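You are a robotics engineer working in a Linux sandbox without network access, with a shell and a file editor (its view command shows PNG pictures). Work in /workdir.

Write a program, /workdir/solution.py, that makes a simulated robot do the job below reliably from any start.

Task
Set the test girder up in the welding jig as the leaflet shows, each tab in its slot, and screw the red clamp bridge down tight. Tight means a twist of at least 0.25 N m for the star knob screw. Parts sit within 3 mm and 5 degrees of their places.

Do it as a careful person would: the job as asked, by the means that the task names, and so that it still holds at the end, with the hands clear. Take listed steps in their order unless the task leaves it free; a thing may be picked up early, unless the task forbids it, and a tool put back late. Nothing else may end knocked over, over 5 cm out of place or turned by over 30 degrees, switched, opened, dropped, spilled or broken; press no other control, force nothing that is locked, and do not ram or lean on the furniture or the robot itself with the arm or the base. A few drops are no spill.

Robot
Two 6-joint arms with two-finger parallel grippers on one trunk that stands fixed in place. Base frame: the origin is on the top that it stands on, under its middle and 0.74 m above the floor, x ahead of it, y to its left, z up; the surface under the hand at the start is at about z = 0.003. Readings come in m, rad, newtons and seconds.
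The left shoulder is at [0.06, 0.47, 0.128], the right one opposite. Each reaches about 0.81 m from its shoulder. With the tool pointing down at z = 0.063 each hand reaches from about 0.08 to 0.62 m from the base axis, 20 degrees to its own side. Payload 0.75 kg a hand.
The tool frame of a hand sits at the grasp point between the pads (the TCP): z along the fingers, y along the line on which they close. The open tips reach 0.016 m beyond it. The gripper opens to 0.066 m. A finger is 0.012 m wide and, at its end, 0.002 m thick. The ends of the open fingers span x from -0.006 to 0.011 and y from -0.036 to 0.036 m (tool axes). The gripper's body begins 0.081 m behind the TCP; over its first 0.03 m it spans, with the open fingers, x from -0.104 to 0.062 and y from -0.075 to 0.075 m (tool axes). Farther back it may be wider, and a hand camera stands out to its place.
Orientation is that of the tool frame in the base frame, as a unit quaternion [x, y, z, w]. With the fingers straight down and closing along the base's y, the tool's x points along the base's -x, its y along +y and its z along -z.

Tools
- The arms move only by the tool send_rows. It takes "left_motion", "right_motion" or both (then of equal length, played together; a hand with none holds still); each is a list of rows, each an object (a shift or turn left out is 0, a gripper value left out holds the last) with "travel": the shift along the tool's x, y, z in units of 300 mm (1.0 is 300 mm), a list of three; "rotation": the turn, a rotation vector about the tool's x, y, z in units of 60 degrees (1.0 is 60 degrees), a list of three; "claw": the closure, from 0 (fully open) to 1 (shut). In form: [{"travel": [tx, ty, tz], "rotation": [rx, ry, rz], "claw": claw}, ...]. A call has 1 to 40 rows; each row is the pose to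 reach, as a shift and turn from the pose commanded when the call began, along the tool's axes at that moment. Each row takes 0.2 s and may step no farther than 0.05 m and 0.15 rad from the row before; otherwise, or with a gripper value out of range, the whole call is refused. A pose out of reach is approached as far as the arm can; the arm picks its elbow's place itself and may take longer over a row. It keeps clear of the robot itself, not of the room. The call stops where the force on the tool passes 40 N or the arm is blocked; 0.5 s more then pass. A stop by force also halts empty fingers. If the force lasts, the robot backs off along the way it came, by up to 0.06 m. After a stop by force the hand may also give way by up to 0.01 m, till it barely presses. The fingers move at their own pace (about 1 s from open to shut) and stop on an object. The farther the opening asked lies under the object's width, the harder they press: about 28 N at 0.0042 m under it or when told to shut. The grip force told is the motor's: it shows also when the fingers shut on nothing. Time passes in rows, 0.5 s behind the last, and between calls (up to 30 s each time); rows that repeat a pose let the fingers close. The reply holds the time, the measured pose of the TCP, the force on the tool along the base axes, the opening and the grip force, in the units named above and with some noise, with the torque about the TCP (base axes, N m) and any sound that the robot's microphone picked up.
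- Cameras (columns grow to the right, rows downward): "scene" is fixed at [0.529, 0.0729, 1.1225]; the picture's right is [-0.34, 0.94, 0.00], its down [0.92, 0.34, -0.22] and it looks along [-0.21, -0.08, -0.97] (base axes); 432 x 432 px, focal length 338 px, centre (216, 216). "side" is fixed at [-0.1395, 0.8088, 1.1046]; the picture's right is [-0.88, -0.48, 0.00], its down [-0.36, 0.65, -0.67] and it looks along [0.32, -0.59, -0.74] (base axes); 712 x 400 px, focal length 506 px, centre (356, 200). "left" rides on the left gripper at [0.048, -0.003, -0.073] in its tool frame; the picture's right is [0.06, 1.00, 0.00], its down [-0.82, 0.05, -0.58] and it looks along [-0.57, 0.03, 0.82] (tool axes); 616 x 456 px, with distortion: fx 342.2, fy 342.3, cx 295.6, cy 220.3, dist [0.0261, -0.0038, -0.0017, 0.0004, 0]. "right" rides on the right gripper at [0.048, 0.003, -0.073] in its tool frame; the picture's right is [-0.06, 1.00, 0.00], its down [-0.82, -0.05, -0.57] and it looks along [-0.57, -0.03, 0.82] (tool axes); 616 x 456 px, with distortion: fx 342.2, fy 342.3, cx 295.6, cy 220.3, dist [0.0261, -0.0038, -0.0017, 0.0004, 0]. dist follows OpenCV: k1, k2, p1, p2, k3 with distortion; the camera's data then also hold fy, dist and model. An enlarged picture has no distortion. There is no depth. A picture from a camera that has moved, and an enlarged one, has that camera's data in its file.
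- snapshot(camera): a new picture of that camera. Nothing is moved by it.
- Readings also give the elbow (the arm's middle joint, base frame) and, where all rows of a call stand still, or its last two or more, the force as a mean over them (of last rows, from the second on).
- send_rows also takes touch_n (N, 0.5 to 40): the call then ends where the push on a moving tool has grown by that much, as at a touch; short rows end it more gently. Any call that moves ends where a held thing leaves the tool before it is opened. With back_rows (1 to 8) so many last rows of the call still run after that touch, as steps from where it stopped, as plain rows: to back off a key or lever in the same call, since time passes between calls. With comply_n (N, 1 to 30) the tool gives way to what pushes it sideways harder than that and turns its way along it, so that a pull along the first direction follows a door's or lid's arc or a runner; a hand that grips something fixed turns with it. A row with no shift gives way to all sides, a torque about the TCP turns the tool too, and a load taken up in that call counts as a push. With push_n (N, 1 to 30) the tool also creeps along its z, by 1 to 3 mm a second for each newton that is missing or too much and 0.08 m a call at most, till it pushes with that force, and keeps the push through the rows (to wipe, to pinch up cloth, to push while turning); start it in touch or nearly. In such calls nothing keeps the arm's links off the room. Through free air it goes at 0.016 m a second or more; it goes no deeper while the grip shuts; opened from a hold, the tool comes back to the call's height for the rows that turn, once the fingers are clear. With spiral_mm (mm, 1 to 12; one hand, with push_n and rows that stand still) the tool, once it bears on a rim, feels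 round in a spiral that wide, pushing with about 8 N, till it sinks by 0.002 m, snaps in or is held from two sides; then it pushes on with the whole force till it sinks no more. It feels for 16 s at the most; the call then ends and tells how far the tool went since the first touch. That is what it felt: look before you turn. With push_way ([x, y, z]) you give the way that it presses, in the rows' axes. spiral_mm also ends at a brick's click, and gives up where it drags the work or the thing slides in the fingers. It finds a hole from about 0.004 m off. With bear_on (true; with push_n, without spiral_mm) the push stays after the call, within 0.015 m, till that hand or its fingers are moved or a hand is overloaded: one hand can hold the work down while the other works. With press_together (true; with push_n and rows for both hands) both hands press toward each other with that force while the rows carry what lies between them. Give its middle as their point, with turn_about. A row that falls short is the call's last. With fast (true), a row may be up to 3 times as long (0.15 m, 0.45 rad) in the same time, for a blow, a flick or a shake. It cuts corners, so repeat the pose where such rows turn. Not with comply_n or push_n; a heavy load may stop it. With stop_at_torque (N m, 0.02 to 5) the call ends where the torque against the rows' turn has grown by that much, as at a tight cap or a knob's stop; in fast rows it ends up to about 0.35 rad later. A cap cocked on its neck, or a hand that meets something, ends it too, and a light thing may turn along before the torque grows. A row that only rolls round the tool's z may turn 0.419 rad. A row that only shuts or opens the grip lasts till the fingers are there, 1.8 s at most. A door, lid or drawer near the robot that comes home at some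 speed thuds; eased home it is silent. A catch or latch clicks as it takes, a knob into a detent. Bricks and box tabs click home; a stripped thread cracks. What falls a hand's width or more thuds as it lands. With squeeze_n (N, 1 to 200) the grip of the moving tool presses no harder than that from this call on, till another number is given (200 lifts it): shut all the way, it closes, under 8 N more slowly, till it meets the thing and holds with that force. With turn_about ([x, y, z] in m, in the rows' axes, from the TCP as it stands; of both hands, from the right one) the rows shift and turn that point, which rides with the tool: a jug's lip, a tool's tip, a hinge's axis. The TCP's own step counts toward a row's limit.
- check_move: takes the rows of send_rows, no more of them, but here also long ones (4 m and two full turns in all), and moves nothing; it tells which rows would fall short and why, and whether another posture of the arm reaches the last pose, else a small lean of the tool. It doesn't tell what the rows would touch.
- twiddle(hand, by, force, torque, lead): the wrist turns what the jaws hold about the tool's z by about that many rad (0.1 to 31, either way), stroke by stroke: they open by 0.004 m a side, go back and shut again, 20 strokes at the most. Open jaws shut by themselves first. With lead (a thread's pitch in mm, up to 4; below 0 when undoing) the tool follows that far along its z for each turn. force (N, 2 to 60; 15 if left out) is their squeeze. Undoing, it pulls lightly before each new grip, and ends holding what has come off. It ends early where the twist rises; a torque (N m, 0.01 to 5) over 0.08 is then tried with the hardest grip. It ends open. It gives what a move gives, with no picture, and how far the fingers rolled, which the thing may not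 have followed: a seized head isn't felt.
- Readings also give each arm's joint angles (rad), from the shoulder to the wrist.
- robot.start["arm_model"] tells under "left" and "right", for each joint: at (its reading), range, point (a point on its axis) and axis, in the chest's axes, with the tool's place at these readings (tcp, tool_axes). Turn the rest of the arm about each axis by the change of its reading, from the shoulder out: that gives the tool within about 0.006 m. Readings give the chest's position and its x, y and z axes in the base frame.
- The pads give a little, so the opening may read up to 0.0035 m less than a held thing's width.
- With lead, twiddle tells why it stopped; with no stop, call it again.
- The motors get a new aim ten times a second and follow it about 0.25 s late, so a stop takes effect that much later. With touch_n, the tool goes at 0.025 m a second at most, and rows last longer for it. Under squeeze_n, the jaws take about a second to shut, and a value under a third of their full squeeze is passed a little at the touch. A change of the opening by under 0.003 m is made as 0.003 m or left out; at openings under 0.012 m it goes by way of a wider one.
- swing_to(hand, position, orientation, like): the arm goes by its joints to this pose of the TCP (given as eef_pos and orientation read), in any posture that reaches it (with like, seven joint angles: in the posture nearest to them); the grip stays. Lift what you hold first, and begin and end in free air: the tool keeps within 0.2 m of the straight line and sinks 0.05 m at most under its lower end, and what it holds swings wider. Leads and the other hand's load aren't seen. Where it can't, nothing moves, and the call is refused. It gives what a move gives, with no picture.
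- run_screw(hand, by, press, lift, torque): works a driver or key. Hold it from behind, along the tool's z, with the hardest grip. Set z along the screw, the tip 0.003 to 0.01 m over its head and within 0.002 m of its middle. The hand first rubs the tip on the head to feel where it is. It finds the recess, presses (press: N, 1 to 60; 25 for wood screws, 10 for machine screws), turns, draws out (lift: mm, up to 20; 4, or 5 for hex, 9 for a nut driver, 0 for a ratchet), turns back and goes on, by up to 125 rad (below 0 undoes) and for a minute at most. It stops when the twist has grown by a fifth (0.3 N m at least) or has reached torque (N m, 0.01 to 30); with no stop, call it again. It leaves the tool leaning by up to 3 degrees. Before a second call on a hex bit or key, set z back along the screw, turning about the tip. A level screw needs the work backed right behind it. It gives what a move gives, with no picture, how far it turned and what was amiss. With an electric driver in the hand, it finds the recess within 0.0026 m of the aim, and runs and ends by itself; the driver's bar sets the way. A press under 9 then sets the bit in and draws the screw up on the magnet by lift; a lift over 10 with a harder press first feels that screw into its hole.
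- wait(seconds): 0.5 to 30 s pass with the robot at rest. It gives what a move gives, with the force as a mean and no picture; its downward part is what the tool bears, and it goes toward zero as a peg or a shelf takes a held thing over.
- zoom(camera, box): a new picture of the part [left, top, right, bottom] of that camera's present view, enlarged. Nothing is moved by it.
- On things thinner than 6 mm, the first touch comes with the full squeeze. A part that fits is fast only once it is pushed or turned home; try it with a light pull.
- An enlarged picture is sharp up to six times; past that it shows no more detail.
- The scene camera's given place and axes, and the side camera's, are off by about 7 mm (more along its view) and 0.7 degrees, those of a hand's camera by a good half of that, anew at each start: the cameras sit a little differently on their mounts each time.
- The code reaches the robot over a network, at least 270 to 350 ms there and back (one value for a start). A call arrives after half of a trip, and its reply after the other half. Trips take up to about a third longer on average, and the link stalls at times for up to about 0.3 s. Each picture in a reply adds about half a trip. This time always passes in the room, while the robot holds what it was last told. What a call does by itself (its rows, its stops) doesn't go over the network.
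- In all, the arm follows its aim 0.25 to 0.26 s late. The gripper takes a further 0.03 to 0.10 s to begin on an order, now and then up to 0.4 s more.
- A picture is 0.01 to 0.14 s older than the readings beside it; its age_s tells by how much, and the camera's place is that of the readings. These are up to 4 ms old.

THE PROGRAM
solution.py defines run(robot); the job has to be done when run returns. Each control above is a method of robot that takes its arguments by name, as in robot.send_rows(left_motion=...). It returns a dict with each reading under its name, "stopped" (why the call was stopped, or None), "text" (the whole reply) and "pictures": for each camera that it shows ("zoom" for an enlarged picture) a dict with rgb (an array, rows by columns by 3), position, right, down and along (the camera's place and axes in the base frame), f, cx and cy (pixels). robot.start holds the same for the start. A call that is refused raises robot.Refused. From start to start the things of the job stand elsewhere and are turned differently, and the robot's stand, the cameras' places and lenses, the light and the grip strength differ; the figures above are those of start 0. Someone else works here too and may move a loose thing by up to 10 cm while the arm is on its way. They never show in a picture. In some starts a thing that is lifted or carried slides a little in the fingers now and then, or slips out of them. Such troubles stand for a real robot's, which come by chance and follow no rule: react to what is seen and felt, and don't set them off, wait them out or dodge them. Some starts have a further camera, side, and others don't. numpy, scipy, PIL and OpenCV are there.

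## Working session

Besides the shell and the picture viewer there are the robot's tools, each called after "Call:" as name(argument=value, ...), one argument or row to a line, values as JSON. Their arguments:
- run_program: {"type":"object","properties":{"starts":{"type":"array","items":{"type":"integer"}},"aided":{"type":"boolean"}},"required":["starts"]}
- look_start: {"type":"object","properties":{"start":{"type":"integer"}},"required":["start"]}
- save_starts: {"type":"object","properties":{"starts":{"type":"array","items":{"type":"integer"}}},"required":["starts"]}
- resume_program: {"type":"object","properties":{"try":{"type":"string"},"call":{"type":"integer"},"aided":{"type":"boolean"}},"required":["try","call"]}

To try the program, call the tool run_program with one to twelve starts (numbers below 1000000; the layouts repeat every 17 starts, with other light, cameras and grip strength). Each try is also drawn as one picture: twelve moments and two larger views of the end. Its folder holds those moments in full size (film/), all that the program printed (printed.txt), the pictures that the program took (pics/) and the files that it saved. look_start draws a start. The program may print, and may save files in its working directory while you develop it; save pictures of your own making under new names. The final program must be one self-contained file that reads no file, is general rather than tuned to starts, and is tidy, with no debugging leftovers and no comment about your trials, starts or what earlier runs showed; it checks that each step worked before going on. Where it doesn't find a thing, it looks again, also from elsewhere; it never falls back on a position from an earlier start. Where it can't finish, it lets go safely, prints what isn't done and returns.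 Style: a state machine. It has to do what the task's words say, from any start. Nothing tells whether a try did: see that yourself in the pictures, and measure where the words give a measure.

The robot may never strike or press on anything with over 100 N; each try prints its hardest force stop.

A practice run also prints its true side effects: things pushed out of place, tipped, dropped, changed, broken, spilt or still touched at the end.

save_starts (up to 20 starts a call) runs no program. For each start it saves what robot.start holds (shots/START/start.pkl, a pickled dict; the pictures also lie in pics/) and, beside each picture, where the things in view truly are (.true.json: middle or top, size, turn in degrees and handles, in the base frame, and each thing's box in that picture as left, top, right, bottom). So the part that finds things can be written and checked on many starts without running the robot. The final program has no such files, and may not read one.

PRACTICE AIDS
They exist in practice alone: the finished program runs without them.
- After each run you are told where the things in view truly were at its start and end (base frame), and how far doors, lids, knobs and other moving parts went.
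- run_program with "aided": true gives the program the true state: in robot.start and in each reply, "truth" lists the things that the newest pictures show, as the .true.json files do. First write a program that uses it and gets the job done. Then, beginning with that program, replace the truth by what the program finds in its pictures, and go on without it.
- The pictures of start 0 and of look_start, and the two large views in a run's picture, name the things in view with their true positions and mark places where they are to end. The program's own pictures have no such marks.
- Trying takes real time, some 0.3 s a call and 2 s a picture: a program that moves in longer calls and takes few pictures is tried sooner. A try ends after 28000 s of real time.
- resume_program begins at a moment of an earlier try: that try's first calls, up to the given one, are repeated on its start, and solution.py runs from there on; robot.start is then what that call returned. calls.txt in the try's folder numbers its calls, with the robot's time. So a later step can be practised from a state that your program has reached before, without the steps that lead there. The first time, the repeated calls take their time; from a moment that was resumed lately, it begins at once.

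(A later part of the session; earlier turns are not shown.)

```bash
cd /workdir; cat src/f_world.py
```

```text
from e_arm import *  # dev

# ---------------------------------------------------------------- what is known of the table

NEEDED = {DISC: 6, STUD: 1, BOTTOM_FLANGE: 1, WEB: 1, STIFFENER: 4, END_PLATE: 2, TOP_FLANGE: 1, BRIDGE: 1, SCREW: 2}
TABLE, TABLE_RADIUS, TABLE_SIDE = np.array([0.3, 0.0, 0.0]), 0.85, 0.62
UPRIGHT_PLATES = (WEB, STIFFENER, END_PLATE)
LIKELY, SURE = 0.4, 0.56
SCREW_STANDS = 103


class Part(Body):
    """A part with the covariance of its pose; `seat` is its place in the jig once it sits there.

    It is `doubtful` as long as it has only been made out poorly, or in an odd pose.
    """

    def __init__(self, kind, at, cov):
        super().__init__(kind.shape, at, kind.name)
        self.kind, self.cov, self.seat, self.failures, self.doubtful = kind, cov, None, [], False

    @property
    def spot(self):
        return apply(self.pose, self.kind.spot)

    def twin_near(self, at):
        return self.kind.twin_near(self.pose, at)

    def spinless(self, cov):
        """A covariance without the turn that leaves a round part as it is, but for that of its lobes."""
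        axis = np.r_[0, 0, 0, self.pose[:3, 2]] * self.kind.round
        keep = np.eye(6) - np.outer(axis, axis)
        return keep @ cov @ keep + np.outer(axis, axis) * (self.kind.spin / 2) ** 2

    def loose(self, shift, turn):
        return self.spinless(spread(shift, turn))

    def near(self, cov, odds=0):
        """A guess at its pose: a pose, a covariance about the spot and the logarithm of the odds against it."""
        return self.pose, cov, odds

    def wobble(self, at, lean=0.0):
        """The covariance, about the spot, of the play that the part has in its seat."""
        lean = lean or (0.8 if self.kind in UPRIGHT_PLATES else 0.1)
        play = spread((0.6, 0.6, 0.15), (lean, lean / 3, 0.4), at[:3, :3])
        return self.spinless(repivot(play, at[:3, 3], apply(at, self.kind.spot)))

    def stands(self, at):
        """Guesses at how it stands in a seat: squarely, or, for a plate, tipped to either side."""
        tips = [at @ pose(turn=tipped(X, lean)) for lean in (-10, 10) if self.kind in UPRIGHT_PLATES]
        return [(at, self.wobble(at), 0)] + [(tip, self.wobble(tip, 2.5), 6) for tip in tips]

    @property
    def leans(self):
        return bool(self.seat) and angle(self.pose[:3, 2], Z) > 1 * DEG


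class Gate:
    """A shift from a seat at which a part is lined up to within `play`; a seated part may `guide` it."""

    def __init__(self, shift, play, guide=None):
        self.shift, self.play, self.guide = np.array(shift, float) * MM, play * MM, guide


class Seat:
    """A place for a part on a body, or on the table, with the gates on the way in."""

    def __init__(self, kind, on, local, gates=(), cost=0.0):
        self.kind, self.on, self.local, self.gates, self.cost = kind, on, local, gates, cost

    @property
    def pose(self):
        return self.local if self.on is None else self.on.pose @ self.local


OVER_HOLE, OVER_SLOT = Gate((0, 0, 25), 0.8), Gate((0, 0, 10), 0.6, BOTTOM_FLANGE)


def leaflet_steps(jig):
    """The seats of each step of the leaflet."""
    return [[Seat(DISC, jig, at(*hole), [OVER_HOLE]) for hole in DISC_HOLES],
            [Seat(STUD, jig, at(*STUD_HOLE), [OVER_HOLE])],
            [Seat(BOTTOM_FLANGE, jig, at(), [Gate((0, 0, 20), 1.2)])],
            [Seat(WEB, jig, at(z=6, turn=ALONG), [OVER_SLOT])],
            [Seat(STIFFENER, jig, at(x, y, 6), [Gate((x, 0, 14), 4), Gate((x / 4, 0, 11), 1.5, BOTTOM_FLANGE),
                                                Gate((x / 40, 0, 10), 0.6, BOTTOM_FLANGE)])
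             for x, y, *_ in STIFFENER_SLOTS],
            [Seat(END_PLATE, jig, at(x, y, 6), [Gate((0, y / 18, 24), 2.5), OVER_SLOT]) for x, y, *_ in END_SLOTS],
            [Seat(TOP_FLANGE, jig, at(z=66), [Gate((0, 0, 10), 0.6, WEB)])],
            [Seat(BRIDGE, jig, at(), [Gate((0, 0, 11), 0.7, TOP_FLANGE)])],
            [Seat(SCREW, jig, at(x, y, 94), [Gate((0, 0, 93), 0.8, BRIDGE), Gate((0, 0, 7), 0.8)]) for x, y in INSERTS]]


def slid_to(level, at):
    """A level pose, shifted and turned in its plane to come nearest to another one."""
    return nudged(level, gap(level, at) * (1, 1, 0, 0, 0, 1))


def along_ray(eye, point, size):
    ray = np.r_[unit(point - eye) * size * MM, 0, 0, 0]
    return np.outer(ray, ray)


def levelled(at, eye, middle, height):
    """A fixture's pose slid along the line of sight through its middle to the height, and set level."""
    point = apply(at, middle)
    point = eye + (point - eye) * (height + middle[2] - eye[2]) / (point[2] - eye[2])
    return yawed(point, math.atan2(at[1, 0], at[0, 0])) @ pose(-middle)


class World:
    """The fixtures and the parts. The jig fixes the frame: it is taken to stand level where it was first seen."""

    def __init__(self, feet):
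        self.stand = [Body(POLE, np.eye(4))] + feet
        self.jig = self.rack = self.block = self.leaflet = None
        self.parts, self.steps = [], []

    @property
    def fixtures(self):
        return [body for body in (self.jig, self.rack, self.block) if body]

    def bodies(self, *without):
        known = self.fixtures + [self.leaflet] * bool(self.leaflet) + self.stand + self.parts
        return [body for body in known if body not in without]

    def missing(self, kind):
        return NEEDED[kind] - sum(part.kind is kind for part in self.parts)

    def find_jig(self, view):
        pairs = ring_pairs(view)
        if pairs:
            model, seen = (p[:, :2] @ (1, 1j) for p in (pairs[0], view.on_level(pairs[1], JIG_TOP)))
            turn = np.angle(np.vdot(model - model.mean(), seen - seen.mean()))
            place = seen.mean() - np.exp(1j * turn) * model.mean()
            self.jig = Body(JIG, yawed((place.real, place.imag, JIG_TOP), turn), "jig")
            self.steps = leaflet_steps(self.jig)

    def anchor(self, view, fixture):
        """Correct a view's pose and covariance by a fixture and what sits in it; returns whether that worked."""
        bodies = [fixture] + [p for p in self.parts if p.seat and p.kind is not SCREW and fixture is self.jig]
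        fit = align([view], bodies, self.bodies(*bodies), fixture.middle, view.doubt_at(fixture.middle))
        if fit.amount < 12 or fit.support < 0.3:
            return False
        view.pose = fit.unmoved(view.pose)
        view.cov = repivot(fit.cov, fit.pivot, view.eye)
        return True

    def track(self, views, part, *guesses):
        """Fit a part to views from the likeliest of some guesses.

        Returns whether the views bear it out, or None where they show too little of it.
        """
        others = self.bodies(part)
        taken = [explained(view, others) for view in views]
        guesses = [(at @ spin, cov, odds + 2 * bool(spin[0, 1])) for at, cov, odds in guesses for spin in part.kind.spins]
        fits = [(align(views, [Body(part.shape, at)], others, apply(at, part.kind.spot), cov, taken), at, odds)
                for at, cov, odds in guesses]
        if fits[0][0].extent < 12:
            return None
        fit, at, _ = max(fits, key=lambda entry: entry[0].merit - entry[2])
        if fit.support < 0.38:
            return False
        part.pose, part.cov = fit.moved(at), fit.cov + part.loose(0.15, 0.3)
        if len(views) == 1:
            part.cov += along_ray(views[0].eye, part.spot, 8 * norm(part.spot - views[0].eye))
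        return True

    def check_seated(self, views, *kinds):
        """Measure how the seated parts of some kinds lie within their play, and whether a plate has tipped."""
        for part in [part for kind in kinds for part in self.seated(kind)]:
            square = slid_to(part.seat.pose, part.pose)
            guesses = [part.near(part.wobble(part.pose, 2.5))] * part.leans + part.stands(square)
            if self.track(views, part, *guesses) and angle(part.pose[:3, 2], Z) < 4 * DEG:
                part.pose = slid_to(square, part.pose)

    def find_fixtures(self, view):
        self.block = self.block or self.find_fixture(view, BLOCK, "block", (-110, -40, 26), WOOD, 0.25)
        self.leaflet = self.leaflet or self.find_fixture(view, LEAFLET, "leaflet", (9, -90, 16), BLACK, 0.3, 1.0)
        if not self.rack:
            self.rack = self.find_fixture(view, RACK, "rack", (50, 100, 10), WOOD, 0.15)
            self.parts += [Part(kind, self.rack.pose @ place, None) for kind, place in RACK_PLACES if self.rack]

    def find_missing(self, view, centre=TABLE, radius=TABLE_RADIUS):
        for kind in (BRIDGE, STUD, DISC, SCREW, BOTTOM_FLANGE, TOP_FLANGE, WEB, END_PLATE, STIFFENER):
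            if self.missing(kind) and (self.rack or kind.shape.paint != PLAIN):
                self.parts += self.find(view, kind, centre, radius)

    def find_fixture(self, view, shape, name, spot, paint, least, swing=math.pi):
        spot, others = np.array(spot) * MM, self.bodies()
        rests, best = [(yawed((0, 0, 0), -swing) @ pose(-spot * (1, 1, 0)), 2 * swing)], (least, None)
        for guess in hunt(view, shape, spot, rests, TABLE, TABLE_RADIUS, others, paint, most=6):
            body = Body(shape, guess)
            cov = spread((4, 4, 1), (0.5, 0.5, 2)) + along_ray(view.eye, body.middle, 6)
            fit = align([view], [body], others, body.middle, cov)
            body = Body(shape, levelled(fit.moved(guess), view.eye, spot, 0), name)
            if fit.support > best[0] and fit.amount > 25 and room([body], self.fixtures, 0) > -5 * MM:
                best = (fit.support, body)
        return best[1]

    def sockets(self, kind):
        """The poses of a part that stands in a hole."""
        jig = [self.jig.pose @ at(*hole) for hole in JIG_HOLES]
        block = [[self.block.pose @ at(*hole) for hole in holes] if self.block else []
                 for holes in (BLOCK_HOLES, SCREW_HOLES)]
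        if kind not in (DISC, STUD, SCREW):
            return [self.rack.pose @ place for owner, place in RACK_PLACES if owner is kind and self.rack]
        if kind is SCREW:
            return [hole @ at(z=SCREW_STANDS - hole[2, 3] / MM) for hole in block[1]] + [
                hole @ at(z=SCREW_STANDS - 30) for hole in jig]
        return jig + block[0]

    def berths(self, part, toward, least=20 * MM):
        """Free places where a part can wait on its way toward a point, the cheapest first."""
        kind, seats = part.kind, []
        if kind in (DISC, STUD):
            seats += [Seat(kind, self.jig, at(*hole), [OVER_HOLE]) for hole in JIG_HOLES]
            seats += [Seat(kind, self.block, at(*hole), [OVER_HOLE]) for hole in BLOCK_HOLES if self.block]
        elif kind is SCREW and self.block:
            seats += [Seat(kind, self.block, at(x, y, SCREW_STANDS), [Gate((0, 0, 44), 0.8)]) for x, y, _ in SCREW_HOLES]
        elif kind is BRIDGE and self.block:
            seats += [Seat(kind, self.block, at(x, y, z, ALONG), cost=1.5) for x, z in ((-5, 46), (-170, 26))
                      for y in (-60, -90)]
        elif self.rack:
            places = [place for owner, place in RACK_PLACES if owner is kind]
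            places += [at(159, y, 10, ALONG) for y in (-45, 45) if kind is STIFFENER]
            seats += [Seat(kind, self.rack, place, [Gate((0, 0, 20), 0.6)]) for place in places]
        others = [other for other in self.parts if other is not part]
        seats = [seat for seat in seats if all(Body(kind.shape, seat.pose).distance(o, 5 * MM) > 4 * MM for o in others)]
        rng, obstacles, spots = np.random.default_rng(len(part.failures)), self.bodies(part), []
        rests = [rest for rest, _ in kind.rests if kind is BRIDGE or len(kind.rests) == 1 or abs(rest[2, 2]) < 0.9][:2]
        for _ in range(600):
            place = (rng.uniform(0.1, 0.5), rng.uniform(-0.42, 0.42) * rng.choice((0.3, 1)), 0)
            spot = yawed(place, rng.uniform(0, 2 * math.pi)) @ rests[rng.integers(3) // 2 % len(rests)]
            if len(spots) < 60 and room([Body(kind.shape, shifted(spot, Z * 20 * MM))], obstacles, 19 * MM) > 18 * MM \
                    and all(Body(kind.shape, spot).distance(o, 19 * MM) > 18 * MM for o in obstacles):
                spots.append(Seat(kind, None, spot, cost=1.5))
        for seat in seats + spots:
            seat.cost += norm(seat.pose[:3, 3] - toward) + norm(seat.pose[:3, 3] - part.place)
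        return sorted((seat for seat in seats + spots if norm(seat.pose[:3, 3] - part.place) >= least),
                      key=lambda seat: seat.cost)

    def open_seats(self):
        """The empty seats of the leaflet's first step that is not done."""
        taken = [part.seat for part in self.parts]
        return next(filter(None, ([seat for seat in step if seat not in taken] for step in self.steps)), [])

    def seated(self, kind):
        return [part for part in self.parts if part.seat and part.kind is kind]

    def guided(self, seat, guide):
        """A seat's pose, moved as far as the seated part of the guiding kind is off its own seat."""
        for part in self.seated(guide):
            return slid_to(seat.pose, slid_to(part.seat.pose, part.pose) @ inv(part.seat.pose) @ seat.pose)
        return seat.pose

    def claim(self, part):
        """Count a part as seated if it sits in an open seat; a plate may be tipped there."""
        for seat in self.open_seats():
            if seat.kind is part.kind and not part.seat:
                home = self.guided(seat, seat.gates[-1].guide)
                at = part.twin_near(home)
                step = gap(np.eye(4), inv(home) @ at)
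                tipped_over = part.kind in UPRIGHT_PLATES and 4 * DEG < abs(step[3]) < 16 * DEG
                if norm(step[:2]) < 2.3 * MM and abs(step[2]) < 2.3 * MM and norm(step[3 + tipped_over:]) < 4.2 * DEG:
                    part.seat, part.pose = seat, at if tipped_over else slid_to(home, at)
        return bool(part.seat)

    def settle(self, part, eye):
        """Slide a part along the line of sight until it lies on whatever is under it."""
        ray = (eye - part.spot) / (eye[2] - part.spot[2])
        part.pose = shifted(part.pose, -ray * part.bottom)
        for _ in range(40):
            if room([part], self.fixtures, 0) > -3.5 * MM:
                break
            part.pose = shifted(part.pose, ray * 2 * MM)

    def find(self, view, kind, centre=TABLE, radius=TABLE_RADIUS, most=None):
        """Parts of a kind that a view shows near a place and that are not known yet, the surest first."""
        others, most = self.bodies(), most or self.missing(kind)
        near = view.eye[2] < 0.6
        lying = hunt(view, kind.shape, kind.spot, kind.rests, centre, radius, others,
                     levels=(0, 0.028) if near else (0,), most=9 + 3 * most)
        leaning = hunt(view, kind.shape, kind.spot, kind.propped, centre, radius, others, most=6)
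        guesses = [(guess, False) for guess in lying + leaning if abs(guess[1, 3] - self.jig.place[1]) < TABLE_SIDE]
        taken = explained(view, others)
        for socket in self.sockets(kind):
            colours = view.colours(view.project(apply(socket, kind.shape.filling)))
            if norm((socket[:3, 3] - centre)[:2]) < radius and view.shows(kind.shape.paint, colours).mean() > 0.35:
                guesses += [(socket @ spin, True) for spin in kind.spins]
        scored = []
        for guess, standing in guesses:
            part = Part(kind, guess, None)
            cov = part.loose(2, 4 if kind is SCREW else 1) if standing else part.loose(3, (5, 5, 7))
            cov += along_ray(view.eye, part.spot, 0 if standing else 10)
            fit = align([view], [part], others, part.spot, cov)
            part.pose, part.cov = fit.moved(guess), cov
            usual = standing or np.allclose(guess[2, :3], kind.rests[0][0][2, :3])
            merit = credit(view, part, others, taken) * (1 + 0.1 * usual - 0.02 * fit.strain)
            part.doubtful = merit < SURE or not usual
            scored.append((merit, part, standing))
        found = []
        for merit, part, standing in sorted(scored, key=lambda entry: -entry[0]):
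            if merit < LIKELY or len(found) == most:
                break
            if not standing and not near:
                self.settle(part, view.eye)
            sight = unit(part.spot - view.eye)
            if all(norm(np.cross(sight, other.spot - view.eye)) > 16 * MM and part.distance(other, 0) > -5 * MM
                   for other in found + self.parts):
                part.merit = merit  # dev
                found.append(part)
        return found

    def review(self, view, part):
        """Find a part again in a near view, and correct its neighbours; returns whether it is there."""
        resting = spread((2, 2, 0.7), (1.5, 1.5, 3))
        for other in self.parts:
            if other is not part and not other.seat and other.distance(part, 0.08) < 0.08:
                self.follow(view, other, other.near(resting if other.shape.paint == PLAIN else other.loose(2, 3)))
        if part.shape.paint == PLAIN and self.follow(view, part, part.near(resting), part.near(part.loose(3, 4), 5)):
            return True
        self.parts.remove(part)
        found = self.find(view, part.kind, part.spot, 0.03, 1) or self.find(view, part.kind, part.spot, 0.15, 1)
        self.parts.append(part)
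        if found:
            part.pose, part.cov = found[0].pose, found[0].cov
            self.follow(view, part, part.near(part.cov))
        return bool(found)

    def follow(self, view, part, *guesses):
        """Track a loose part; where it lies on the bare table, that tells how far off it is."""
        seen = self.track([view], part, *guesses)
        if seen and abs(part.bottom) < 7 * MM and all(part.distance(body, 3 * MM) == 3 * MM for body in self.fixtures):
            self.settle(part, view.eye)
        return seen
```

```bash
cd /workdir; cat /tmp/t.py; cat dev/exp3.py; cat dev/plan_test.py; cat dev/sum.sh; cat dev/lg.sh; cat dev/tracer.py
```

```text
import sys,re; sys.path.insert(0,'/workdir/dev')
from tracer import *
class R: start=pickle.load(open('/workdir/shots/3/start.pkl','rb'))
arms={h:Arm(R,h) for h in HANDS}
m,out=pickle.load(open('runs/024_start3/probe.pkl','rb')); rows={}
D=[]
for h,tag,tools,txt in out:
    a=arms[h]; g=re.search(r'\(row (\d+): ([^;]*); short by ([\d.]+)',txt)
    if not g: res='  ok  '
    elif 'body' not in g[2]: res=' j'+g[2][6:7]+'r'+g[1]
    else:
        i=int(g[1])-1; t=tools[i-1]; q=a.chain.inverse(t); r=norm((t[:3,3]-a.foot.place)[:2]) if tag[0]=='base' else t[0,3]
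        f1,f2,palm,fore,up=a.bodies(q); ob=a.foot if tag[0]=='base' else Body(POLE,np.eye(4))
        res='%3d(%2d,%2d,%2d)'%(r*1000,*[1000*x for x in (min(f1.distance(ob,.099),f2.distance(ob,.099)),palm.distance(ob,.099),palm.distance(up,.099) if tag[0]=='base' else fore.distance(ob,.099))])
        D.append((h,tag,t,tools[i]))
    rows.setdefault((tag[0],tag[1],tag[4],tag[2]) if tag[0]=='base' else tag[:4],[]).append(res)
for k in sorted(rows): print(k,*rows[k])
pickle.dump(D,open('/tmp/D.pkl','wb'))
import sys; sys.path.insert(0,'/workdir/dev')
from tracer import *
def run(robot):
    out=[]; arms={h:Arm(robot,h) for h in HANDS}
    def probe(h,tag,tools):
        back=inv(read_pose(robot.start,h)); steps=[back@t for t in tools]
        rows=[{"travel":(s[:3,3]/0.3).tolist(),"rotation":(rotvec(s[:3,:3])/(60*DEG)).tolist()} for s in steps]
        try: txt=robot.check_move(**{h+'_motion':rows})['text']
        except robot.Refused as e: txt='REFUSED '+str(e)
        out.append((h,tag,tools,txt))
    S=arms['left'].chain.shoulder*(1,1,0)
    for az,z,yaw,lean in itertools.product((0,-50),(0.02,0.04,0.07,0.11,0.16),(0,45,90,135,180,270),(0,-30,30)):
        if az and lean: continue
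        R=rot(Z*az*DEG); turn=R@rot(Z*yaw*DEG)@rot(Y*(180+lean)*DEG)
        probe('left',('base',az,z,yaw,lean),[pose(S+R@(r,0,z),turn) for r in np.arange(0.29,0.09,-0.005)[:40]])
    for y,z,az,lean,roll in itertools.product((-0.05,-0.1),(0.03,0.1),(120,150),(40,),(0,90,180)):
        turn=rot(Z*az*DEG)@rot(Y*(180-lean)*DEG)@rot(Z*roll*DEG)
        probe('right',('pole',y,z,az,lean,roll),[pose((x,y,z),turn) for x in np.arange(0.16,-0.035,-0.005)[:40]])
    pickle.dump((robot.start['arm_model'],out),open('probe.pkl','wb'))
import sys,pickle,time; sys.path[:0]=['/workdir/src','/workdir/dev']
from g_plan import *
np.set_printoptions(precision=2,suppress=True,linewidth=170)
class R: start=pickle.load(open('/workdir/shots/3/start.pkl','rb'))
KINDS={k.name:k for k in NEEDED}
def setup(n):
    arms=[Arm(R,h) for h in HANDS]; w=World([a.foot for a in arms])
    _,F=pickle.load(open(f'/workdir/dev/fx{n}.pkl','rb'))
    w.jig,w.block,w.rack,w.leaflet=[Body(s,f,nm) for s,f,nm in zip((JIG,BLOCK,RACK,LEAFLET),F,('jig','block','rack','leaflet'))]
    w.parts=[Part(KINDS[k],T,None) for k,T in pickle.load(open(f'/workdir/dev/pt{n}.pkl','rb'))]
    w.steps=leaflet_steps(w.jig)
    return arms,w
def lean(s): return np.degrees(angle(s.tool[:3,2],-Z))
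if __name__=='__main__':
  for n in map(int,sys.argv[1:]):
    arms,w=setup(n); P=Planner(w,arms); out=[]; T0=time.time()
    for it in range(40):
        seats=w.open_seats()
        if not seats: break
        if not [p for p in w.parts if p.kind is seats[0].kind and not p.seat]:
            p=Part(seats[0].kind,seats[0].pose,None); p.seat=seats[0]; w.parts.append(p); continue
        t=time.time(); m=P.next_move(seats)
        if not m:
            p=[p for p in w.parts if p.kind is seats[0].kind and not p.seat][0]
            out.append('NOPLAN:%s@%s(%ds)'%(p.name[:6],(p.spot*1000).round(),time.time()-t)); p.pose=seats[0].pose; p.seat=seats[0]; continue
        final=m.seat in seats
        out.append('%s%s:%s%.1f[%d,%d|%d,%d]%s'%(m.part.name.split()[-1][:4],'' if final else '>'+(m.seat.on.name if m.seat.on else 'table'),m.pick.arm.hand[0].upper(),m.cost,lean(m.pick),lean(m.place),(m.pick.opening-m.pick.grip.width)*500,(m.place.opening-m.pick.grip.width)*500,'(%ds)'%(time.time()-t) if time.time()-t>4 else ''))
        m.part.pose=m.seat.pose; m.part.seat=m.seat if final else None
    print(n,'L%d'%(n%17),round(time.time()-T0),' '.join(out),flush=True)
#!/bin/bash
# sum.sh run : one line per move, with troubles
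awk '/== grasp|TROUBLE|VERIFY.*(LEANS|not seated)|== search|== give_up|== finish|== straighten|== put_back|STOP|Traceback|Error|cpu|sound|stopped/' /workdir/runs/$1/log.txt | grep -v "torque grew" | sed -E 's/^ *([0-9]+) +[0-9]+ +/\1 /; s/  +/ /g; s/\[ /[/g; s/\.([] ])/\1/g; s/== grasp //; s/(left|right) /\1:/; s/left:/L /; s/right:/R /; s/stop disc/disc/; s/star knob //; s/cost /c/' | cut -c1-${W:-130}
#!/bin/bash
# lg.sh run from to [exclude-regex]
awk -v a=$2 -v b=$3 '$1>=a && $1<=b' /workdir/runs/$1/log.txt | grep -v "None stops so far\|${4:-anchor}" | sed -E 's/^ *([0-9]+) +[0-9]+ +/\1 /; s/  +/ /g; s/\[ /[/g' | cut -c1-${W:-150}
"""Logging and checkpoints for practice runs."""
import sys,os,pickle,time,traceback,io
os.environ['OMP_NUM_THREADS']=os.environ['OPENBLAS_NUM_THREADS']='1'
sys.path[:0]=['/workdir/src','/workdir/dev']
import numpy as np, cv2
cv2.setNumThreads(1)
import a_geom,b_shape,c_models,d_vision,e_arm,f_world,g_plan,h_crew,i_job
from i_job import *
MODS=[a_geom,b_shape,c_models,d_vision,e_arm,f_world,g_plan,h_crew,i_job]
np.set_printoptions(precision=2,suppress=True,linewidth=200)
LOG=None; T0=time.time(); JOB=None; BOT=None
def log(*a):
    if LOG: print('%4d %5.0f'%(BOT.n,time.time()-T0),*a,file=LOG,flush=True)
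class Bot:
    def __init__(s,r,n=0): s.r=r; s.n=n; s.start=r.start; s.Refused=r.Refused; s.last=None; s.t=0
    def __getattr__(s,name):
        f=getattr(s.r,name)
        def call(**kw):
            r=f(**kw); s.n+=1
            if 'time' in r: s.last=r
            note_truth(r)
            odd={k:v for k,v in kw.items() if not k.endswith('motion') and k not in('camera','box')}
            txt=[l for l in r['text'].split('\n') if l and not any(l.startswith(p) for p in('time','left_','right_','chest','picture','Picture','left joints allow','right joints allow')) and 'joints allow' not in l]
            odd.pop('stop_at_torque',0)
            if name not in('snapshot','zoom','swing_to') and (odd or r.get('stopped') or txt): log('   call',name,{k:np.round(v,2).tolist() if not isinstance(v,str) else v for k,v in odd.items()},r.get('stopped'),' | '.join(txt)[:700])
            return r
        return call
def registry():
    reg={}
    for k,v in vars(i_job).items():
        if isinstance(v,Shape): reg[k]=v
        if isinstance(v,Kind):
            reg[k]=v; reg[k+'.shape']=v.shape
            for i,g in enumerate(v.grips): reg['%s.%d'%(k,i)]=g
    for k,v in FINGERS.items(): reg['finger%d'%k]=v
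    return reg
REG=registry(); IDS={id(v):k for k,v in REG.items()}
class Pk(pickle.Pickler):
    def persistent_id(s,o):
        if isinstance(o,Bot): return 'bot'
        if isinstance(o,np.ndarray) and o.ndim==3 and o.size>1e5: return 'img'
        return IDS.get(id(o))
class Un(pickle.Unpickler):
    def persistent_load(s,k): return BOT if k=='bot' else None if k=='img' else REG.get(k)
def load(f): return Un(open(f,'rb')).load()
def mm(v): return np.round(np.asarray(v)*1000,1)
def step(g): return '%s %s°'%(mm(g[:3]),np.round(np.degrees(g[3:]),1))
def patch(cls,name):
    def deco(f):
        old=getattr(cls,name); setattr(cls,name,lambda s,*a,**k:f(old,s,*a,**k))
    return deco
FITS=[]
_align=d_vision.align
def align2(*a):
    f=_align(*a); FITS.append(f); del FITS[:-30]; return f
for m in MODS[3:]: m.align=align2
def keep(tag,view,bodies,others,extra=None):
    if os.path.isdir('fit'):
        Pk(open('fit/%04d_%s.pkl'%(getattr(view,'n',BOT.n),tag),'wb')).dump(dict(view=view,bodies=bodies,others=others,extra=extra))
@patch(Arm,'look')
def _(old,s,*a,**k):
    v=old(s,*a,**k); v.n=BOT.n; v.hand=s.hand; return v
@patch(World,'anchor')
def _(old,s,view,fixture):
    p,cov=view.pose,view.cov; r=old(s,view,fixture); f=FITS[-1]
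    if r or f.extent: log('   anchor',getattr(view,'hand','scene'),fixture.name,'OK' if r else 'FAIL','s%.2f a%d st%.1f'%(f.support,f.amount,f.strain),step(gap(p,view.pose)))
    B=[fixture]+[p for p in s.parts if p.seat and p.kind is not SCREW and fixture is s.jig]
    if r or f.extent: keep('anchor',view,B,s.bodies(*B),(p,cov))
    return r
@patch(World,'track')
def _(old,s,views,part,*guesses):
    p=part.pose; del FITS[:]; r=old(s,views,part,*guesses); ns=len(part.kind.spins); F=FITS[-len(guesses)*ns:]
    F=[max(F[i*ns:i*ns+ns],key=lambda f:f.merit) for i in range(len(guesses))]
    k=int(np.argmax([f.merit-g[2] for f,g in zip(F,guesses)])); f=F[k]
    log('   track','+'.join(getattr(v,'hand','scene')[0] for v in views),part.name,r,'g%d'%k,'m'+'/'.join('%.0f'%f.merit for f in F),'s%.2f a%d st%.1f'%(f.support,f.amount,f.strain),step(gap(p,part.pose)) if r else '','at',mm(part.spot),true_error(s,part))
    for v in views: keep('track_'+part.name.split()[-1]+('_seated' if part.seat else ''),v,[part],s.bodies(part),(p,guesses))
    return r
TRUTH={}
WORDS={'stop disc':'disc','brass stud':'stud','web':'web plate'}
def true_error(w,part):
    if not TRUTH or not w.jig: return ''
    def centre(p):
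        return p.middle
    pairs=[]
    for p in w.parts:
        if p.seat and p.kind is DISC:
            c=[np.array(t['centre']) for t in TRUTH.get('discs',[])]
            if c:
                t=min(c,key=lambda t:norm(t-p.middle))
                if norm(t-p.middle)<0.02: pairs.append((apply(p.seat.pose,p.shape.middle),t))
    if len(pairs)<3: return ''
    a,b=np.array(pairs).transpose(1,0,2); za,zb=(a-a.mean(0))[:,:2]@(1,1j),(b-b.mean(0))[:,:2]@(1,1j)
    R=rot(Z*np.angle(np.vdot(za,zb))); est=R@(part.middle-a.mean(0))+b.mean(0)
    c=[t for t in TRUTH.get('now',[]) if WORDS.get(part.name,part.name) in t['name']]
    if not c: return ''
    t=min(c,key=lambda t:norm(np.array(t['centre'])-est))
    return 'ERR %s tilt %s/%.0f'%(mm((est-t['centre'])@w.jig.pose[:3,:3]),t['tilt'],np.degrees(min(angle(part.pose[:3,2],Z),angle(part.pose[:3,2],-Z))))
def note_truth(r):
    T=r.get('truth')
    if not T or not r.get('pictures'): return
    T=T if isinstance(T,list) else T.get('things',[])
    now={(t['name'],tuple(np.round(t['centre'],2))):t for t in T}
    TRUTH['now']=list(T)+[t for t in TRUTH.get('prev',[]) if not any(u['name']==t['name'] and norm(np.array(u['centre'])-t['centre'])<0.015 for u in T)]
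    TRUTH['prev']=list(T)
    D=[t for t in T if 'disc' in t['name']]
    TRUTH['discs']=D+[t for t in TRUTH.get('discs',[]) if not any(norm(np.array(u['centre'])-t['centre'])<0.02 for u in D)]
@patch(World,'find')
def _(old,s,view,kind,*a,**k):
    keep('find_'+kind.name.split()[-1],view,[],s.bodies(),(kind,a,k,s)); t=time.process_time(); r=old(s,view,kind,*a,**k)
    log('   find',kind.name,'%.1fs'%(time.process_time()-t),*['%.2f%s t%d'%(p.merit,mm(p.spot).round(),np.degrees(angle(p.pose[:3,2],Z))) for p in r]); return r
@patch(Arm,'learn_fingers')
def _(old,s,view):
    e=s.eye; r=old(s,view); f=FITS[-1]; log('   fingers',s.hand,r,'s%.2f a%d'%(f.support,f.amount),step(gap(s.mount,s.eye))); return r
@patch(Arm,'follow')
def _(old,s,way,*a,**k):
    old(s,way,*a,**k); log('   follow',s.hand,len(way),'miss',step(gap(s.tool(way[-1]),s.tool())),'at',mm(s.tool()[:3,3]).round(),'w%.1f'%(s.width*1000),'F',np.round(BOT.last[s.hand+'_ft_force']))
@patch(Arm,'spread_fingers')
def _(old,s,w,*a,**k):
    t=s.tool(); old(s,w,*a,**k); log('   claw',s.hand,'%.1f -> %.1f'%(w*1000,s.width*1000),'moved',step(gap(t,s.tool())))
@patch(Job,'gauge')
def _(old,s,arm,gate=None):
    h=arm.hold; r=old(s,arm,gate); p=arm.load
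    if gate is not None:
        G=s.goal(gate,0); toes=Body(p.shape,G).toes; d=(apply(p.pose,toes)-apply(G,toes))@s.world.jig.pose[:3,:3]
        log('  GAUGE toes',mm(d.mean(0)),'turn',np.round(np.degrees(gap(G,p.pose)[3:])@s.world.jig.pose[:3,:3],1),'hold',step(gap(h,arm.hold)))
    else: log('  HOLD',step(gap(h,arm.hold)))
    return r
@patch(Arm,'advance')
def _(old,s,tool,way,*a):
    n=BOT.n; r=old(s,tool,way,*a); log('   advance',s.hand,BOT.n-n,'short %.1f'%(r*1000),'miss',step(gap(tool,s.tool())),'w%.1f'%(s.width*1000),'F',np.round(BOT.last[s.hand+'_ft_force'])); return r
@patch(Arm,'roll')
def _(old,s,to,*a,**k):
    t=s.tool(); r=old(s,to,*a,**k); log('   roll',s.hand,'to %.2f q %.3f twist %.2f'%(to,s.q[5],s.twist),mm(gap(t,s.tool())[:3]),'w%.1f'%(s.width*1000),'CUT' if r else ''); return r
@patch(Arm,'sync')
def _(old,s):
    t=s.tool(); n=BOT.n; old(s); log('   sync',s.hand,'OK' if BOT.n>n else 'REFUSED',step(gap(t,s.tool())))
@patch(Arm,'learn_friction')
def _(old,s,before,moved):
    print(s.hand,s.load.name.replace(' ','_') if s.load else '-',*np.round(np.r_[s.q,s.command-s.q,s.heading,moved],4),file=open('lead.txt','a')); old(s,before,moved)
def describe(job):
    m=job.move
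    if not m: return ''
    lean=lambda s:np.degrees(angle(s.tool[:3,2],-Z))
    return '%s %s %s -> %s %s lean %d/%d cost %.1f'%(m.pick.arm.hand,m.part.name,mm(m.part.spot).round(),m.seat.on.name if m.seat.on else 'table',mm(m.seat.local[:3,3]).round(),lean(m.pick),lean(m.place),m.cost)
STATES=[n for n in('survey learn_arms choose search inspect grasp straighten carry line_up insert set_down release verify tighten turn pull_tight recover put_back review_all finish give_up').split() if hasattr(Job,n)]
STOP=[None]
def hook(name):
    @patch(Job,name)
    def _(old,s):
        Pk(open('ck/%04d_%s.pkl'%(BOT.n,name),'wb')).dump((s,name,BOT.n))
        log('==',name,describe(s) if name in('inspect','grasp') else '')
        if STOP[0] and STOP[0](s,name): log('STOP'); return None
        t=time.process_time(); m=s.move
        try: r=old(s)
        except Trouble as e: log('!! TROUBLE',e); raise
        if name=='verify' and m: log('  VERIFY',m.part.name,'LEANS' if m.part.leans else 'seated' if m.part.seat else 'not seated',step(gap(m.seat.pose,m.part.twin_near(m.seat.pose))))
        if time.process_time()-t>8: log('   cpu %.0f s'%(time.process_time()-t))
        return r
for n in STATES: hook(n)
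RESTEP=True
def restep(job):
    new=leaflet_steps(job.world.jig) if job.world.jig else []
    for a,b in zip(sum(job.world.steps,[]),sum(new,[])): a.gates,a.local=b.gates,b.local
def begin(robot,ck=None):
    global LOG,BOT,T0
    T0=time.time(); LOG=open('log.txt','w'); BOT=Bot(robot)
    for d in('ck','fit'): os.makedirs(d,exist_ok=True)
    if ck is None: job=Job(BOT); return job,job.wake
    job,name,BOT.n=load(ck); job.planner.__class__=Planner
    for p in job.world.parts: p.shape=p.kind.shape
    if RESTEP: restep(job)
    for a in job.arms: a.read(robot.start) if 'time' in robot.start else None
    for a in job.arms:
        if not hasattr(a,'friction'): a.friction=FRICTION.copy(); a.sync()
    for b,sh in((job.world.rack,RACK),(job.world.block,BLOCK)):
        if b: b.shape=sh
    return job,getattr(job,name)
def go(robot,ck=None,stop=None,state=None):
    job,first=begin(robot,ck); STOP[0]=stop
    try: job.run(getattr(job,state) if state else first)
    except Exception: log(traceback.format_exc()); print(traceback.format_exc()[-400:])
    print('calls',BOT.n,'real %d s cpu %d s'%(time.time()-T0,time.process_time()),'seated',sum(bool(p.seat) for p in job.world.parts))
    return job
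```

```bash
cd /workdir; python /tmp/t.py | head -150; grep -n -i "meet\|out of reach" runs/023_start86/log.txt | cut -c1-400 | head -20
```

```text
('base', -50, 0, 0.02) 134(16,-1,28) 174(24, 9,35) 174(19,28,60) 164(16,13,25)  j6r1 174(19,29,60)
('base', -50, 0, 0.04) 129(14,-6,24) 169(26, 4,32) 169(21,23,56) 159(19, 8,23)  j6r1 169(22,24,56)
('base', -50, 0, 0.07) 124(32,-6,24) 154(20, 0,24) 159(19,14,51) 144(15, 0,14)  j6r1 159(19,14,51)
('base', -50, 0, 0.11)   ok     ok    99(-18,33,18)   ok    j6r1  99(-19,33,19)
('base', -50, 0, 0.16)   ok     ok     ok     ok    j6r1   ok  
('base', 0, -30, 0.02) 204(51, 5,30) 199(27, 4,39) 179(22,34,49) 144( 9,15,29)  j6r1 179(22,34,49)
('base', 0, -30, 0.04) 204(52,12,44) 184(23,-10,26) 164(15,19,39) 144(10,15,26)  j6r1 169(19,24,39)
('base', 0, -30, 0.07) 149(18,-26,18) 164( 3,-23,10) 159(21,12,30) 139(29,33,27)  j6r1 164(26,17,34)
('base', 0, -30, 0.11) 104( 0,-8,-9) 134(-4, 0,-3) 109(-11,14,17)   ok    j6r1 104(-15,14,17)
('base', 0, -30, 0.16)   ok    99( 1,30,17)   ok     ok    j6r1   ok  
('base', 0, 0, 0.02) 134(20,-1,28) 169(20, 3,31) 169(13,22,55) 169(22,15,28)  j6r1 169(13,22,55)
('base', 0, 0, 0.04) 134(22,-1,28) 169(26, 3,32) 169(20,22,56) 164(25,12,26)  j6r1 169(20,22,56)
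('base', 0, 0, 0.07) 124(32,-6,24) 154(21, 0,24) 154(13, 7,47) 149(17, 1,18)  j6r1 154(13, 7,47)
('base', 0, 0, 0.11)   ok     ok    99(-19,33,18)   ok    j6r1  99(-19,33,19)
('base', 0, 0, 0.16)   ok     ok     ok     ok    j6r1   ok  
('base', 0, 30, 0.02) 114( 0,19,55) 149( 9,18,44) 184(26,36,48) 199(21,16,42) 264(97,25,61) 179(21,32,43)
('base', 0, 30, 0.04) 124( 9,26,54) 149( 9,19,40) 169(19,22,36) 199(22,17,36) 269(99,31,57) 164(16,17,31)
('base', 0, 30, 0.07) 124(33,31,55) 149(33,26,40) 164(26,17,33) 159(-2,-14,11)  j6r2 159(21,12,29)
('base', 0, 30, 0.11)   ok    99(-3,35,27) 104(-15,14,11) 129(-7,-9, 0)  j6r1 109(-11,14,12)
('base', 0, 30, 0.16)   ok     ok     ok   104( 7,24,18)  j6r1   ok  
('pole', -0.1, 0.03, 120)  54(41,38,99)  54(19,54,99)  54(31,56,99)
('pole', -0.1, 0.03, 150)  19(12,22,95)  19(16,28,95)  19( 9,31,95)
('pole', -0.1, 0.1, 120)  59(52,42,99)  54(36,56,99)  54(45,56,99)
('pole', -0.1, 0.1, 150)  19(22,22,95)  19(34,28,95)  19(25,26,95)
('pole', -0.05, 0.03, 120)  64( 7, 8,91)  74(-2,29,99)  64( 1,31,91)
('pole', -0.05, 0.03, 150)  39(-6,-3,99)  74(-3,36,99)  44(-7,23,99)
('pole', -0.05, 0.1, 120)  69(22,14,98)  69(11,32,98)  69(24,29,98)
('pole', -0.05, 0.1, 150)  34( 9,-7,99)  34(-5,14,99)  34( 4,11,99)
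688: 392  1165    call send_rows {} None left hand out of reach, approached as far as the arm can: row 11 (row 11: the arm would meet the robot's body; short by 0.003 m and 0.0 rad) | stops so far: 1, the hardest at 40 N
690: 393  1166 !! TROUBLE the left arm stopped: out of reach
709: 401  1180    call send_rows {} None left hand out of reach, approached as far as the arm can: row 2 (row 2: the arm would meet the robot's body; short by 0.004 m and 0.0 rad) | stops so far: 1, the hardest at 40 N
711: 402  1181 !! TROUBLE the left arm stopped: out of reach
734: 412  1196    call send_rows {} None left hand out of reach, approached as far as the arm can: row 5 (row 5: the arm would meet the robot's body; short by 0.003 m and 0.0 rad) | stops so far: 1, the hardest at 40 N
736: 413  1197 !! TROUBLE the left arm stopped: out of reach
761: 425  1218    call send_rows {} None left hand out of reach, approached as far as the arm can: row 4 (row 4: the arm would meet the robot's body; short by 0.003 m and 0.0 rad) | stops so far: 1, the hardest at 40 N
763: 426  1219 !! TROUBLE the left arm stopped: out of reach
788: 437  1237    call send_rows {} None left hand out of reach, approached as far as the arm can: row 5 (row 5: the arm would meet the robot's body; short by 0.003 m and 0.0 rad) | stops so far: 1, the hardest at 40 N
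790: 438  1238 !! TROUBLE the left arm stopped: out of reach
```

```bash
cd /workdir; W=210 dev/lg.sh 023_start86 384 440; echo; grep -n "meet" runs/023_start93/log.txt | cut -c1-250 | head -8
```

```text
384 follow right 2 miss [-0.1 1.1 6.1] [0.5 -0.5 0. ]° at [342. 2. 125.] w41.8 F [-1. -1. -6.]
384 == verify 
386 track r+l brass stud True g1 m110/121 s0.55 a141 st0.5 [-0. 0. -0.2] [-0.1 0. -30.6]° at [341.5 8. 63.9] 
386 VERIFY brass stud seated [0.1 0.1 0. ] [0. 0. 0.]°
386 == choose 
386 == inspect left bottom flange [241. 468. 23.] -> jig [0. 0. 0.] lean 0/0 cost 0.3
387 follow left 1 miss [-2.9 -0.2 4.9] [0.6 0.7 0.9]° at [228. 431. 175.] w65.7 F [7. -1. 4.]
388 track l top flange True g0 m87 s0.76 a83 st0.4 [0.6 -0.2 -0.1] [0.2 0.1 0. ]° at [331.2 467.9 22.9] 
388 track l bottom flange True g0 m178/176 s0.87 a148 st1.8 [-0. 0.3 -1.2] [0.5 0.4 0. ]° at [241.1 468.7 21.8] 
388 == grasp left bottom flange [241. 469. 22.] -> jig [0. 0. 0.] lean 0/0 cost 0.3
389 follow left 1 miss [-4. 2.3 2.5] [-0.1 0.4 -0.6]° at [237. 474. 83.] w65.7 F [0. -1. 5.]
390 claw left 66.0 -> 65.7 moved [-0.2 0.1 -0.3] [0. 0.2 0. ]°
391 track l bottom flange True g0 m195/187 s0.83 a166 st0.2 [-0.2 0.1 0.1] [0. -0.2 -0. ]° at [240.9 468.8 21.9] 
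392 call send_rows {} None left hand out of reach, approached as far as the arm can: row 11 (row 11: the arm would meet the robot's body; short by 0.003 m and 0.0 rad) | stops so far: 1, the hardest at 40 N
393 sync left OK [5. -1.3 -3.1] [-0.2 -0.7 -0.3]°
393 !! TROUBLE the left arm stopped: out of reach
393 == recover 
394 == choose 
394 == inspect left bottom flange [241. 469. 22.] -> jig [0. 0. 0.] lean 0/0 cost 0.3
395 follow left 1 miss [6. -5.2 -3.7] [-0.4 -0.7 -0.6]° at [236. 426. 164.] w65.7 F [3. 1. -6.]
396 track l top flange True g0 m116 s0.74 a110 st0.4 [0.1 0.2 -0.3] [0. -0.2 0. ]° at [331.3 468. 22.6] 
396 track l bottom flange True g0 m194/190 s0.87 a159 st0.4 [0.1 -0.3 0.1] [0. 0.5 0. ]° at [241.1 468.5 21.9] 
396 == grasp left bottom flange [241. 468. 22.] -> jig [0. 0. 0.] lean 0/0 cost 0.3
397 follow left 1 miss [3.8 1.4 -4.7] [-0.3 0.2 0.1]° at [246. 473. 76.] w65.7 F [-0. 0. 5.]
398 claw left 66.0 -> 65.7 moved [-0.2 0.1 -0.2] [-0. 0. -0.]°
399 track l bottom flange True g0 m195/188 s0.82 a168 st0.5 [-0.2 0.2 0. ] [-0.1 -0.7 -0.1]° at [240.8 468.8 22. ] 
400 follow left 3 miss [-0.9 -0.1 -1.1] [-0. -0. 0.1]° at [240. 472. 54.] w65.7 F [0. -2. 6.]
401 call send_rows {} None left hand out of reach, approached as far as the arm can: row 2 (row 2: the arm would meet the robot's body; short by 0.004 m and 0.0 rad) | stops so far: 1, the hardest at 40 N
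402 sync left OK [-0. -0.3 -0.1] [-0.1 0.1 0. ]°
402 !! TROUBLE the left arm stopped: out of reach
402 == recover 
404 claw left 66.0 -> 65.7 moved [0.1 -0. -0. ] [0. -0.2 -0. ]°
405 follow left 2 miss [1.2 0. 2. ] [0.1 -0.3 0.6]° at [241. 472. 101.] w65.7 F [1. -1. -7.]
405 == choose 
405 == inspect left bottom flange [241. 469. 22.] -> jig [0. 0. 0.] lean 9/10 cost 0.4
406 follow left 1 miss [0.5 -0.8 1.8] [-0.3 0.3 -0.6]° at [218. 437. 170.] w65.7 F [3. -0. -6.]
407 track l top flange True g0 m117 s0.83 a103 st0.1 [0.1 0. -0. ] [-0. -0. -0.1]° at [331.3 468.1 22.6] 
407 track l bottom flange True g0 m204/200 s0.87 a168 st0.4 [0.5 -0.4 0.1] [-0. 0.3 0.1]° at [241.4 468.4 22.1] 
407 == grasp left bottom flange [241. 468. 22.] -> jig [0. 0. 0.] lean 9/10 cost 0.4
408 follow left 1 miss [0.3 0.1 -2. ] [-0.2 -0. -0.1]° at [242. 483. 77.] w65.7 F [-0. -1. 6.]
409 claw left 66.0 -> 65.7 moved [-0.3 0. -0.4] [-0. 0. -0.]°
410 track l bottom flange True g0 m208/200 s0.82 a178 st0.4 [-0.4 0.2 -0.1] [0. -0.2 -0. ]° at [241. 468.6 21.9] 
411 follow left 3 miss [-0.8 -0.4 -1.4] [0. 0.1 -0.4]° at [240. 478. 53.] w65.7 F [-1. 2. 5.]
412 call send_rows {} None left hand out of reach, approached as far as the arm can: row 5 (row 5: the arm would meet the robot's body; short by 0.003 m and 0.0 rad) | stops so far: 1, the hardest at 40 N
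413 sync left OK [0.2 -0.1 -0.2] [0.1 0.1 -0.1]°
413 !! TROUBLE the left arm stopped: out of reach
413 == recover 
415 claw left 66.0 -> 65.7 moved [0. 0. 0.] [0. 0. 0.]°
416 follow left 2 miss [-0.2 0.9 -0.2] [0.3 -0.1 0.1]° at [241. 486. 93.] w65.7 F [2. -1. -9.]
416 == choose 
416 == inspect left bottom flange [241. 469. 22.] -> jig [0. 0. 0.] lean 9/10 cost 0.4
417 follow left 1 miss [0.4 1. -0.5] [0.1 -0.1 0.2]° at [219. 438. 168.] w65.7 F [2. 1. -6.]
418 track l top flange True g0 m124 s0.84 a108 st0.0 [-0. 0. -0.] [-0. 0. 0.]° at [331.3 468.1 22.6] 
418 track l bottom flange True g0 m197/193 s0.87 a162 st0.3 [0.5 -0.1 -0.1] [0. 0.1 0. ]° at [241.4 468.5 21.9] 
418 == grasp left bottom flange [241. 468. 22.] -> jig [0. 0. 0.] lean 9/10 cost 0.4
419 follow left 1 miss [-1.5 -1.8 -0.3] [-0.1 0.1 -0.2]° at [240. 480. 79.] w65.7 F [-0. -1. 5.]
420 claw left 66.0 -> 65.7 moved [-0.1 -0.1 -0.1] [-0. -0. -0.]°
421 track l bottom flange True g0 m210/202 s0.82 a179 st0.5 [-0.5 0.2 -0.1] [0. -0. -0.]° at [240.9 468.7 21.8] 
422 follow left 3 miss [-0.1 -0.3 0.1] [-0.1 0.2 0.1]° at [241. 478. 55.] w65.7 F [-1. 2. 6.]
425 call send_rows {} None left hand out of reach, approached as far as the arm can: row 4 (row 4: the arm would meet the robot's body; short by 0.003 m and 0.0 rad) | stops so far: 1, the hardest at 40 N
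426 sync left OK [0.1 -0. -0. ] [-0.1 -0.1 -0.1]°
426 !! TROUBLE the left arm stopped: out of reach
426 == recover 
428 claw left 66.0 -> 65.7 moved [0.1 -0. 0.1] [0. -0. 0.]°
429 follow left 2 miss [-0. 0.4 1.6] [-0. -0.2 0.4]° at [242. 483. 85.] w65.7 F [2. -1. -8.]
429 == choose 
429 == inspect left bottom flange [241. 469. 22.] -> jig [0. 0. 0.] lean 10/10 cost 0.4
430 follow left 1 miss [-2. -0.7 -0.3] [-0.1 -0.2 -0.1]° at [241. 429. 168.] w65.7 F [2. 2. -6.]
431 track l top flange True g0 m65 s0.76 a63 st0.2 [0. -0.1 -0.2] [-0. 0.1 -0.1]° at [331.4 468. 22.4] 
431 track l bottom flange True g0 m187/183 s0.87 a154 st0.3 [0. 0. -0.] [0. -0.4 -0.1]° at [240.9 468.7 21.7] 
431 == grasp left bottom flange [241. 469. 22.] -> jig [0. 0. 0.] lean 10/10 cost 0.4
432 follow left 1 miss [-0.6 0.9 -0.1] [-0.2 0.3 -0.2]° at [240. 462. 80.] w65.7 F [0. 2. 6.]
433 claw left 66.0 -> 65.7 moved [-0.2 0. -0.3] [-0. 0.2 0. ]°
434 track l bottom flange True g0 m195/188 s0.86 a163 st0.3 [-0. -0.1 0.5] [-0.2 0.2 -0. ]° at [240.9 468.6 22.2] 
435 follow left 3 miss [1.4 -0.7 -0.3] [0. -0.2 0.4]° at [242. 466. 56.] w65.7 F [1. 2. 6.]
436 follow left 3 miss [0.7 0.5 -0.6] [0.2 0.3 -0. ]° at [242. 467. 56.] w65.7 F [0. -2. 5.]
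437 call send_rows {} None left hand out of reach, approached as far as the arm can: row 5 (row 5: the arm would meet the robot's body; short by 0.003 m and 0.0 rad) | stops so far: 1, the hardest at 40 N
438 sync left OK [-0.1 0.1 -0.1] [-0.1 -0.1 -0. ]°
438 !! TROUBLE the left arm stopped: out of reach
438 == recover 
438 STOP

436: 320   849    call send_rows {} None left hand out of reach, approached as far as the arm can: row 10 (row 10: the arm would meet the robot's body; short by 0.004 m and 0.0 rad)
455: 331   865    call send_rows {} None left hand out of reach, approached as far as the arm can: row 3 (row 3: the arm would meet the robot's body; short by 0.004 m and 0.0 rad)
474: 342   882    call send_rows {} None left hand out of reach, approached as far as the arm can: row 3 (row 3: the arm would meet the robot's body; short by 0.004 m and 0.0 rad)
493: 353   899    call send_rows {} None left hand out of reach, approached as far as the arm can: row 3 (row 3: the arm would meet the robot's body; short by 0.004 m and 0.0 rad)
511: 363   912    call send_rows {} None left hand out of reach, approached as far as the arm can: row 8 (row 8: the arm would meet the robot's body; short by 0.003 m and 0.0 rad)
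```

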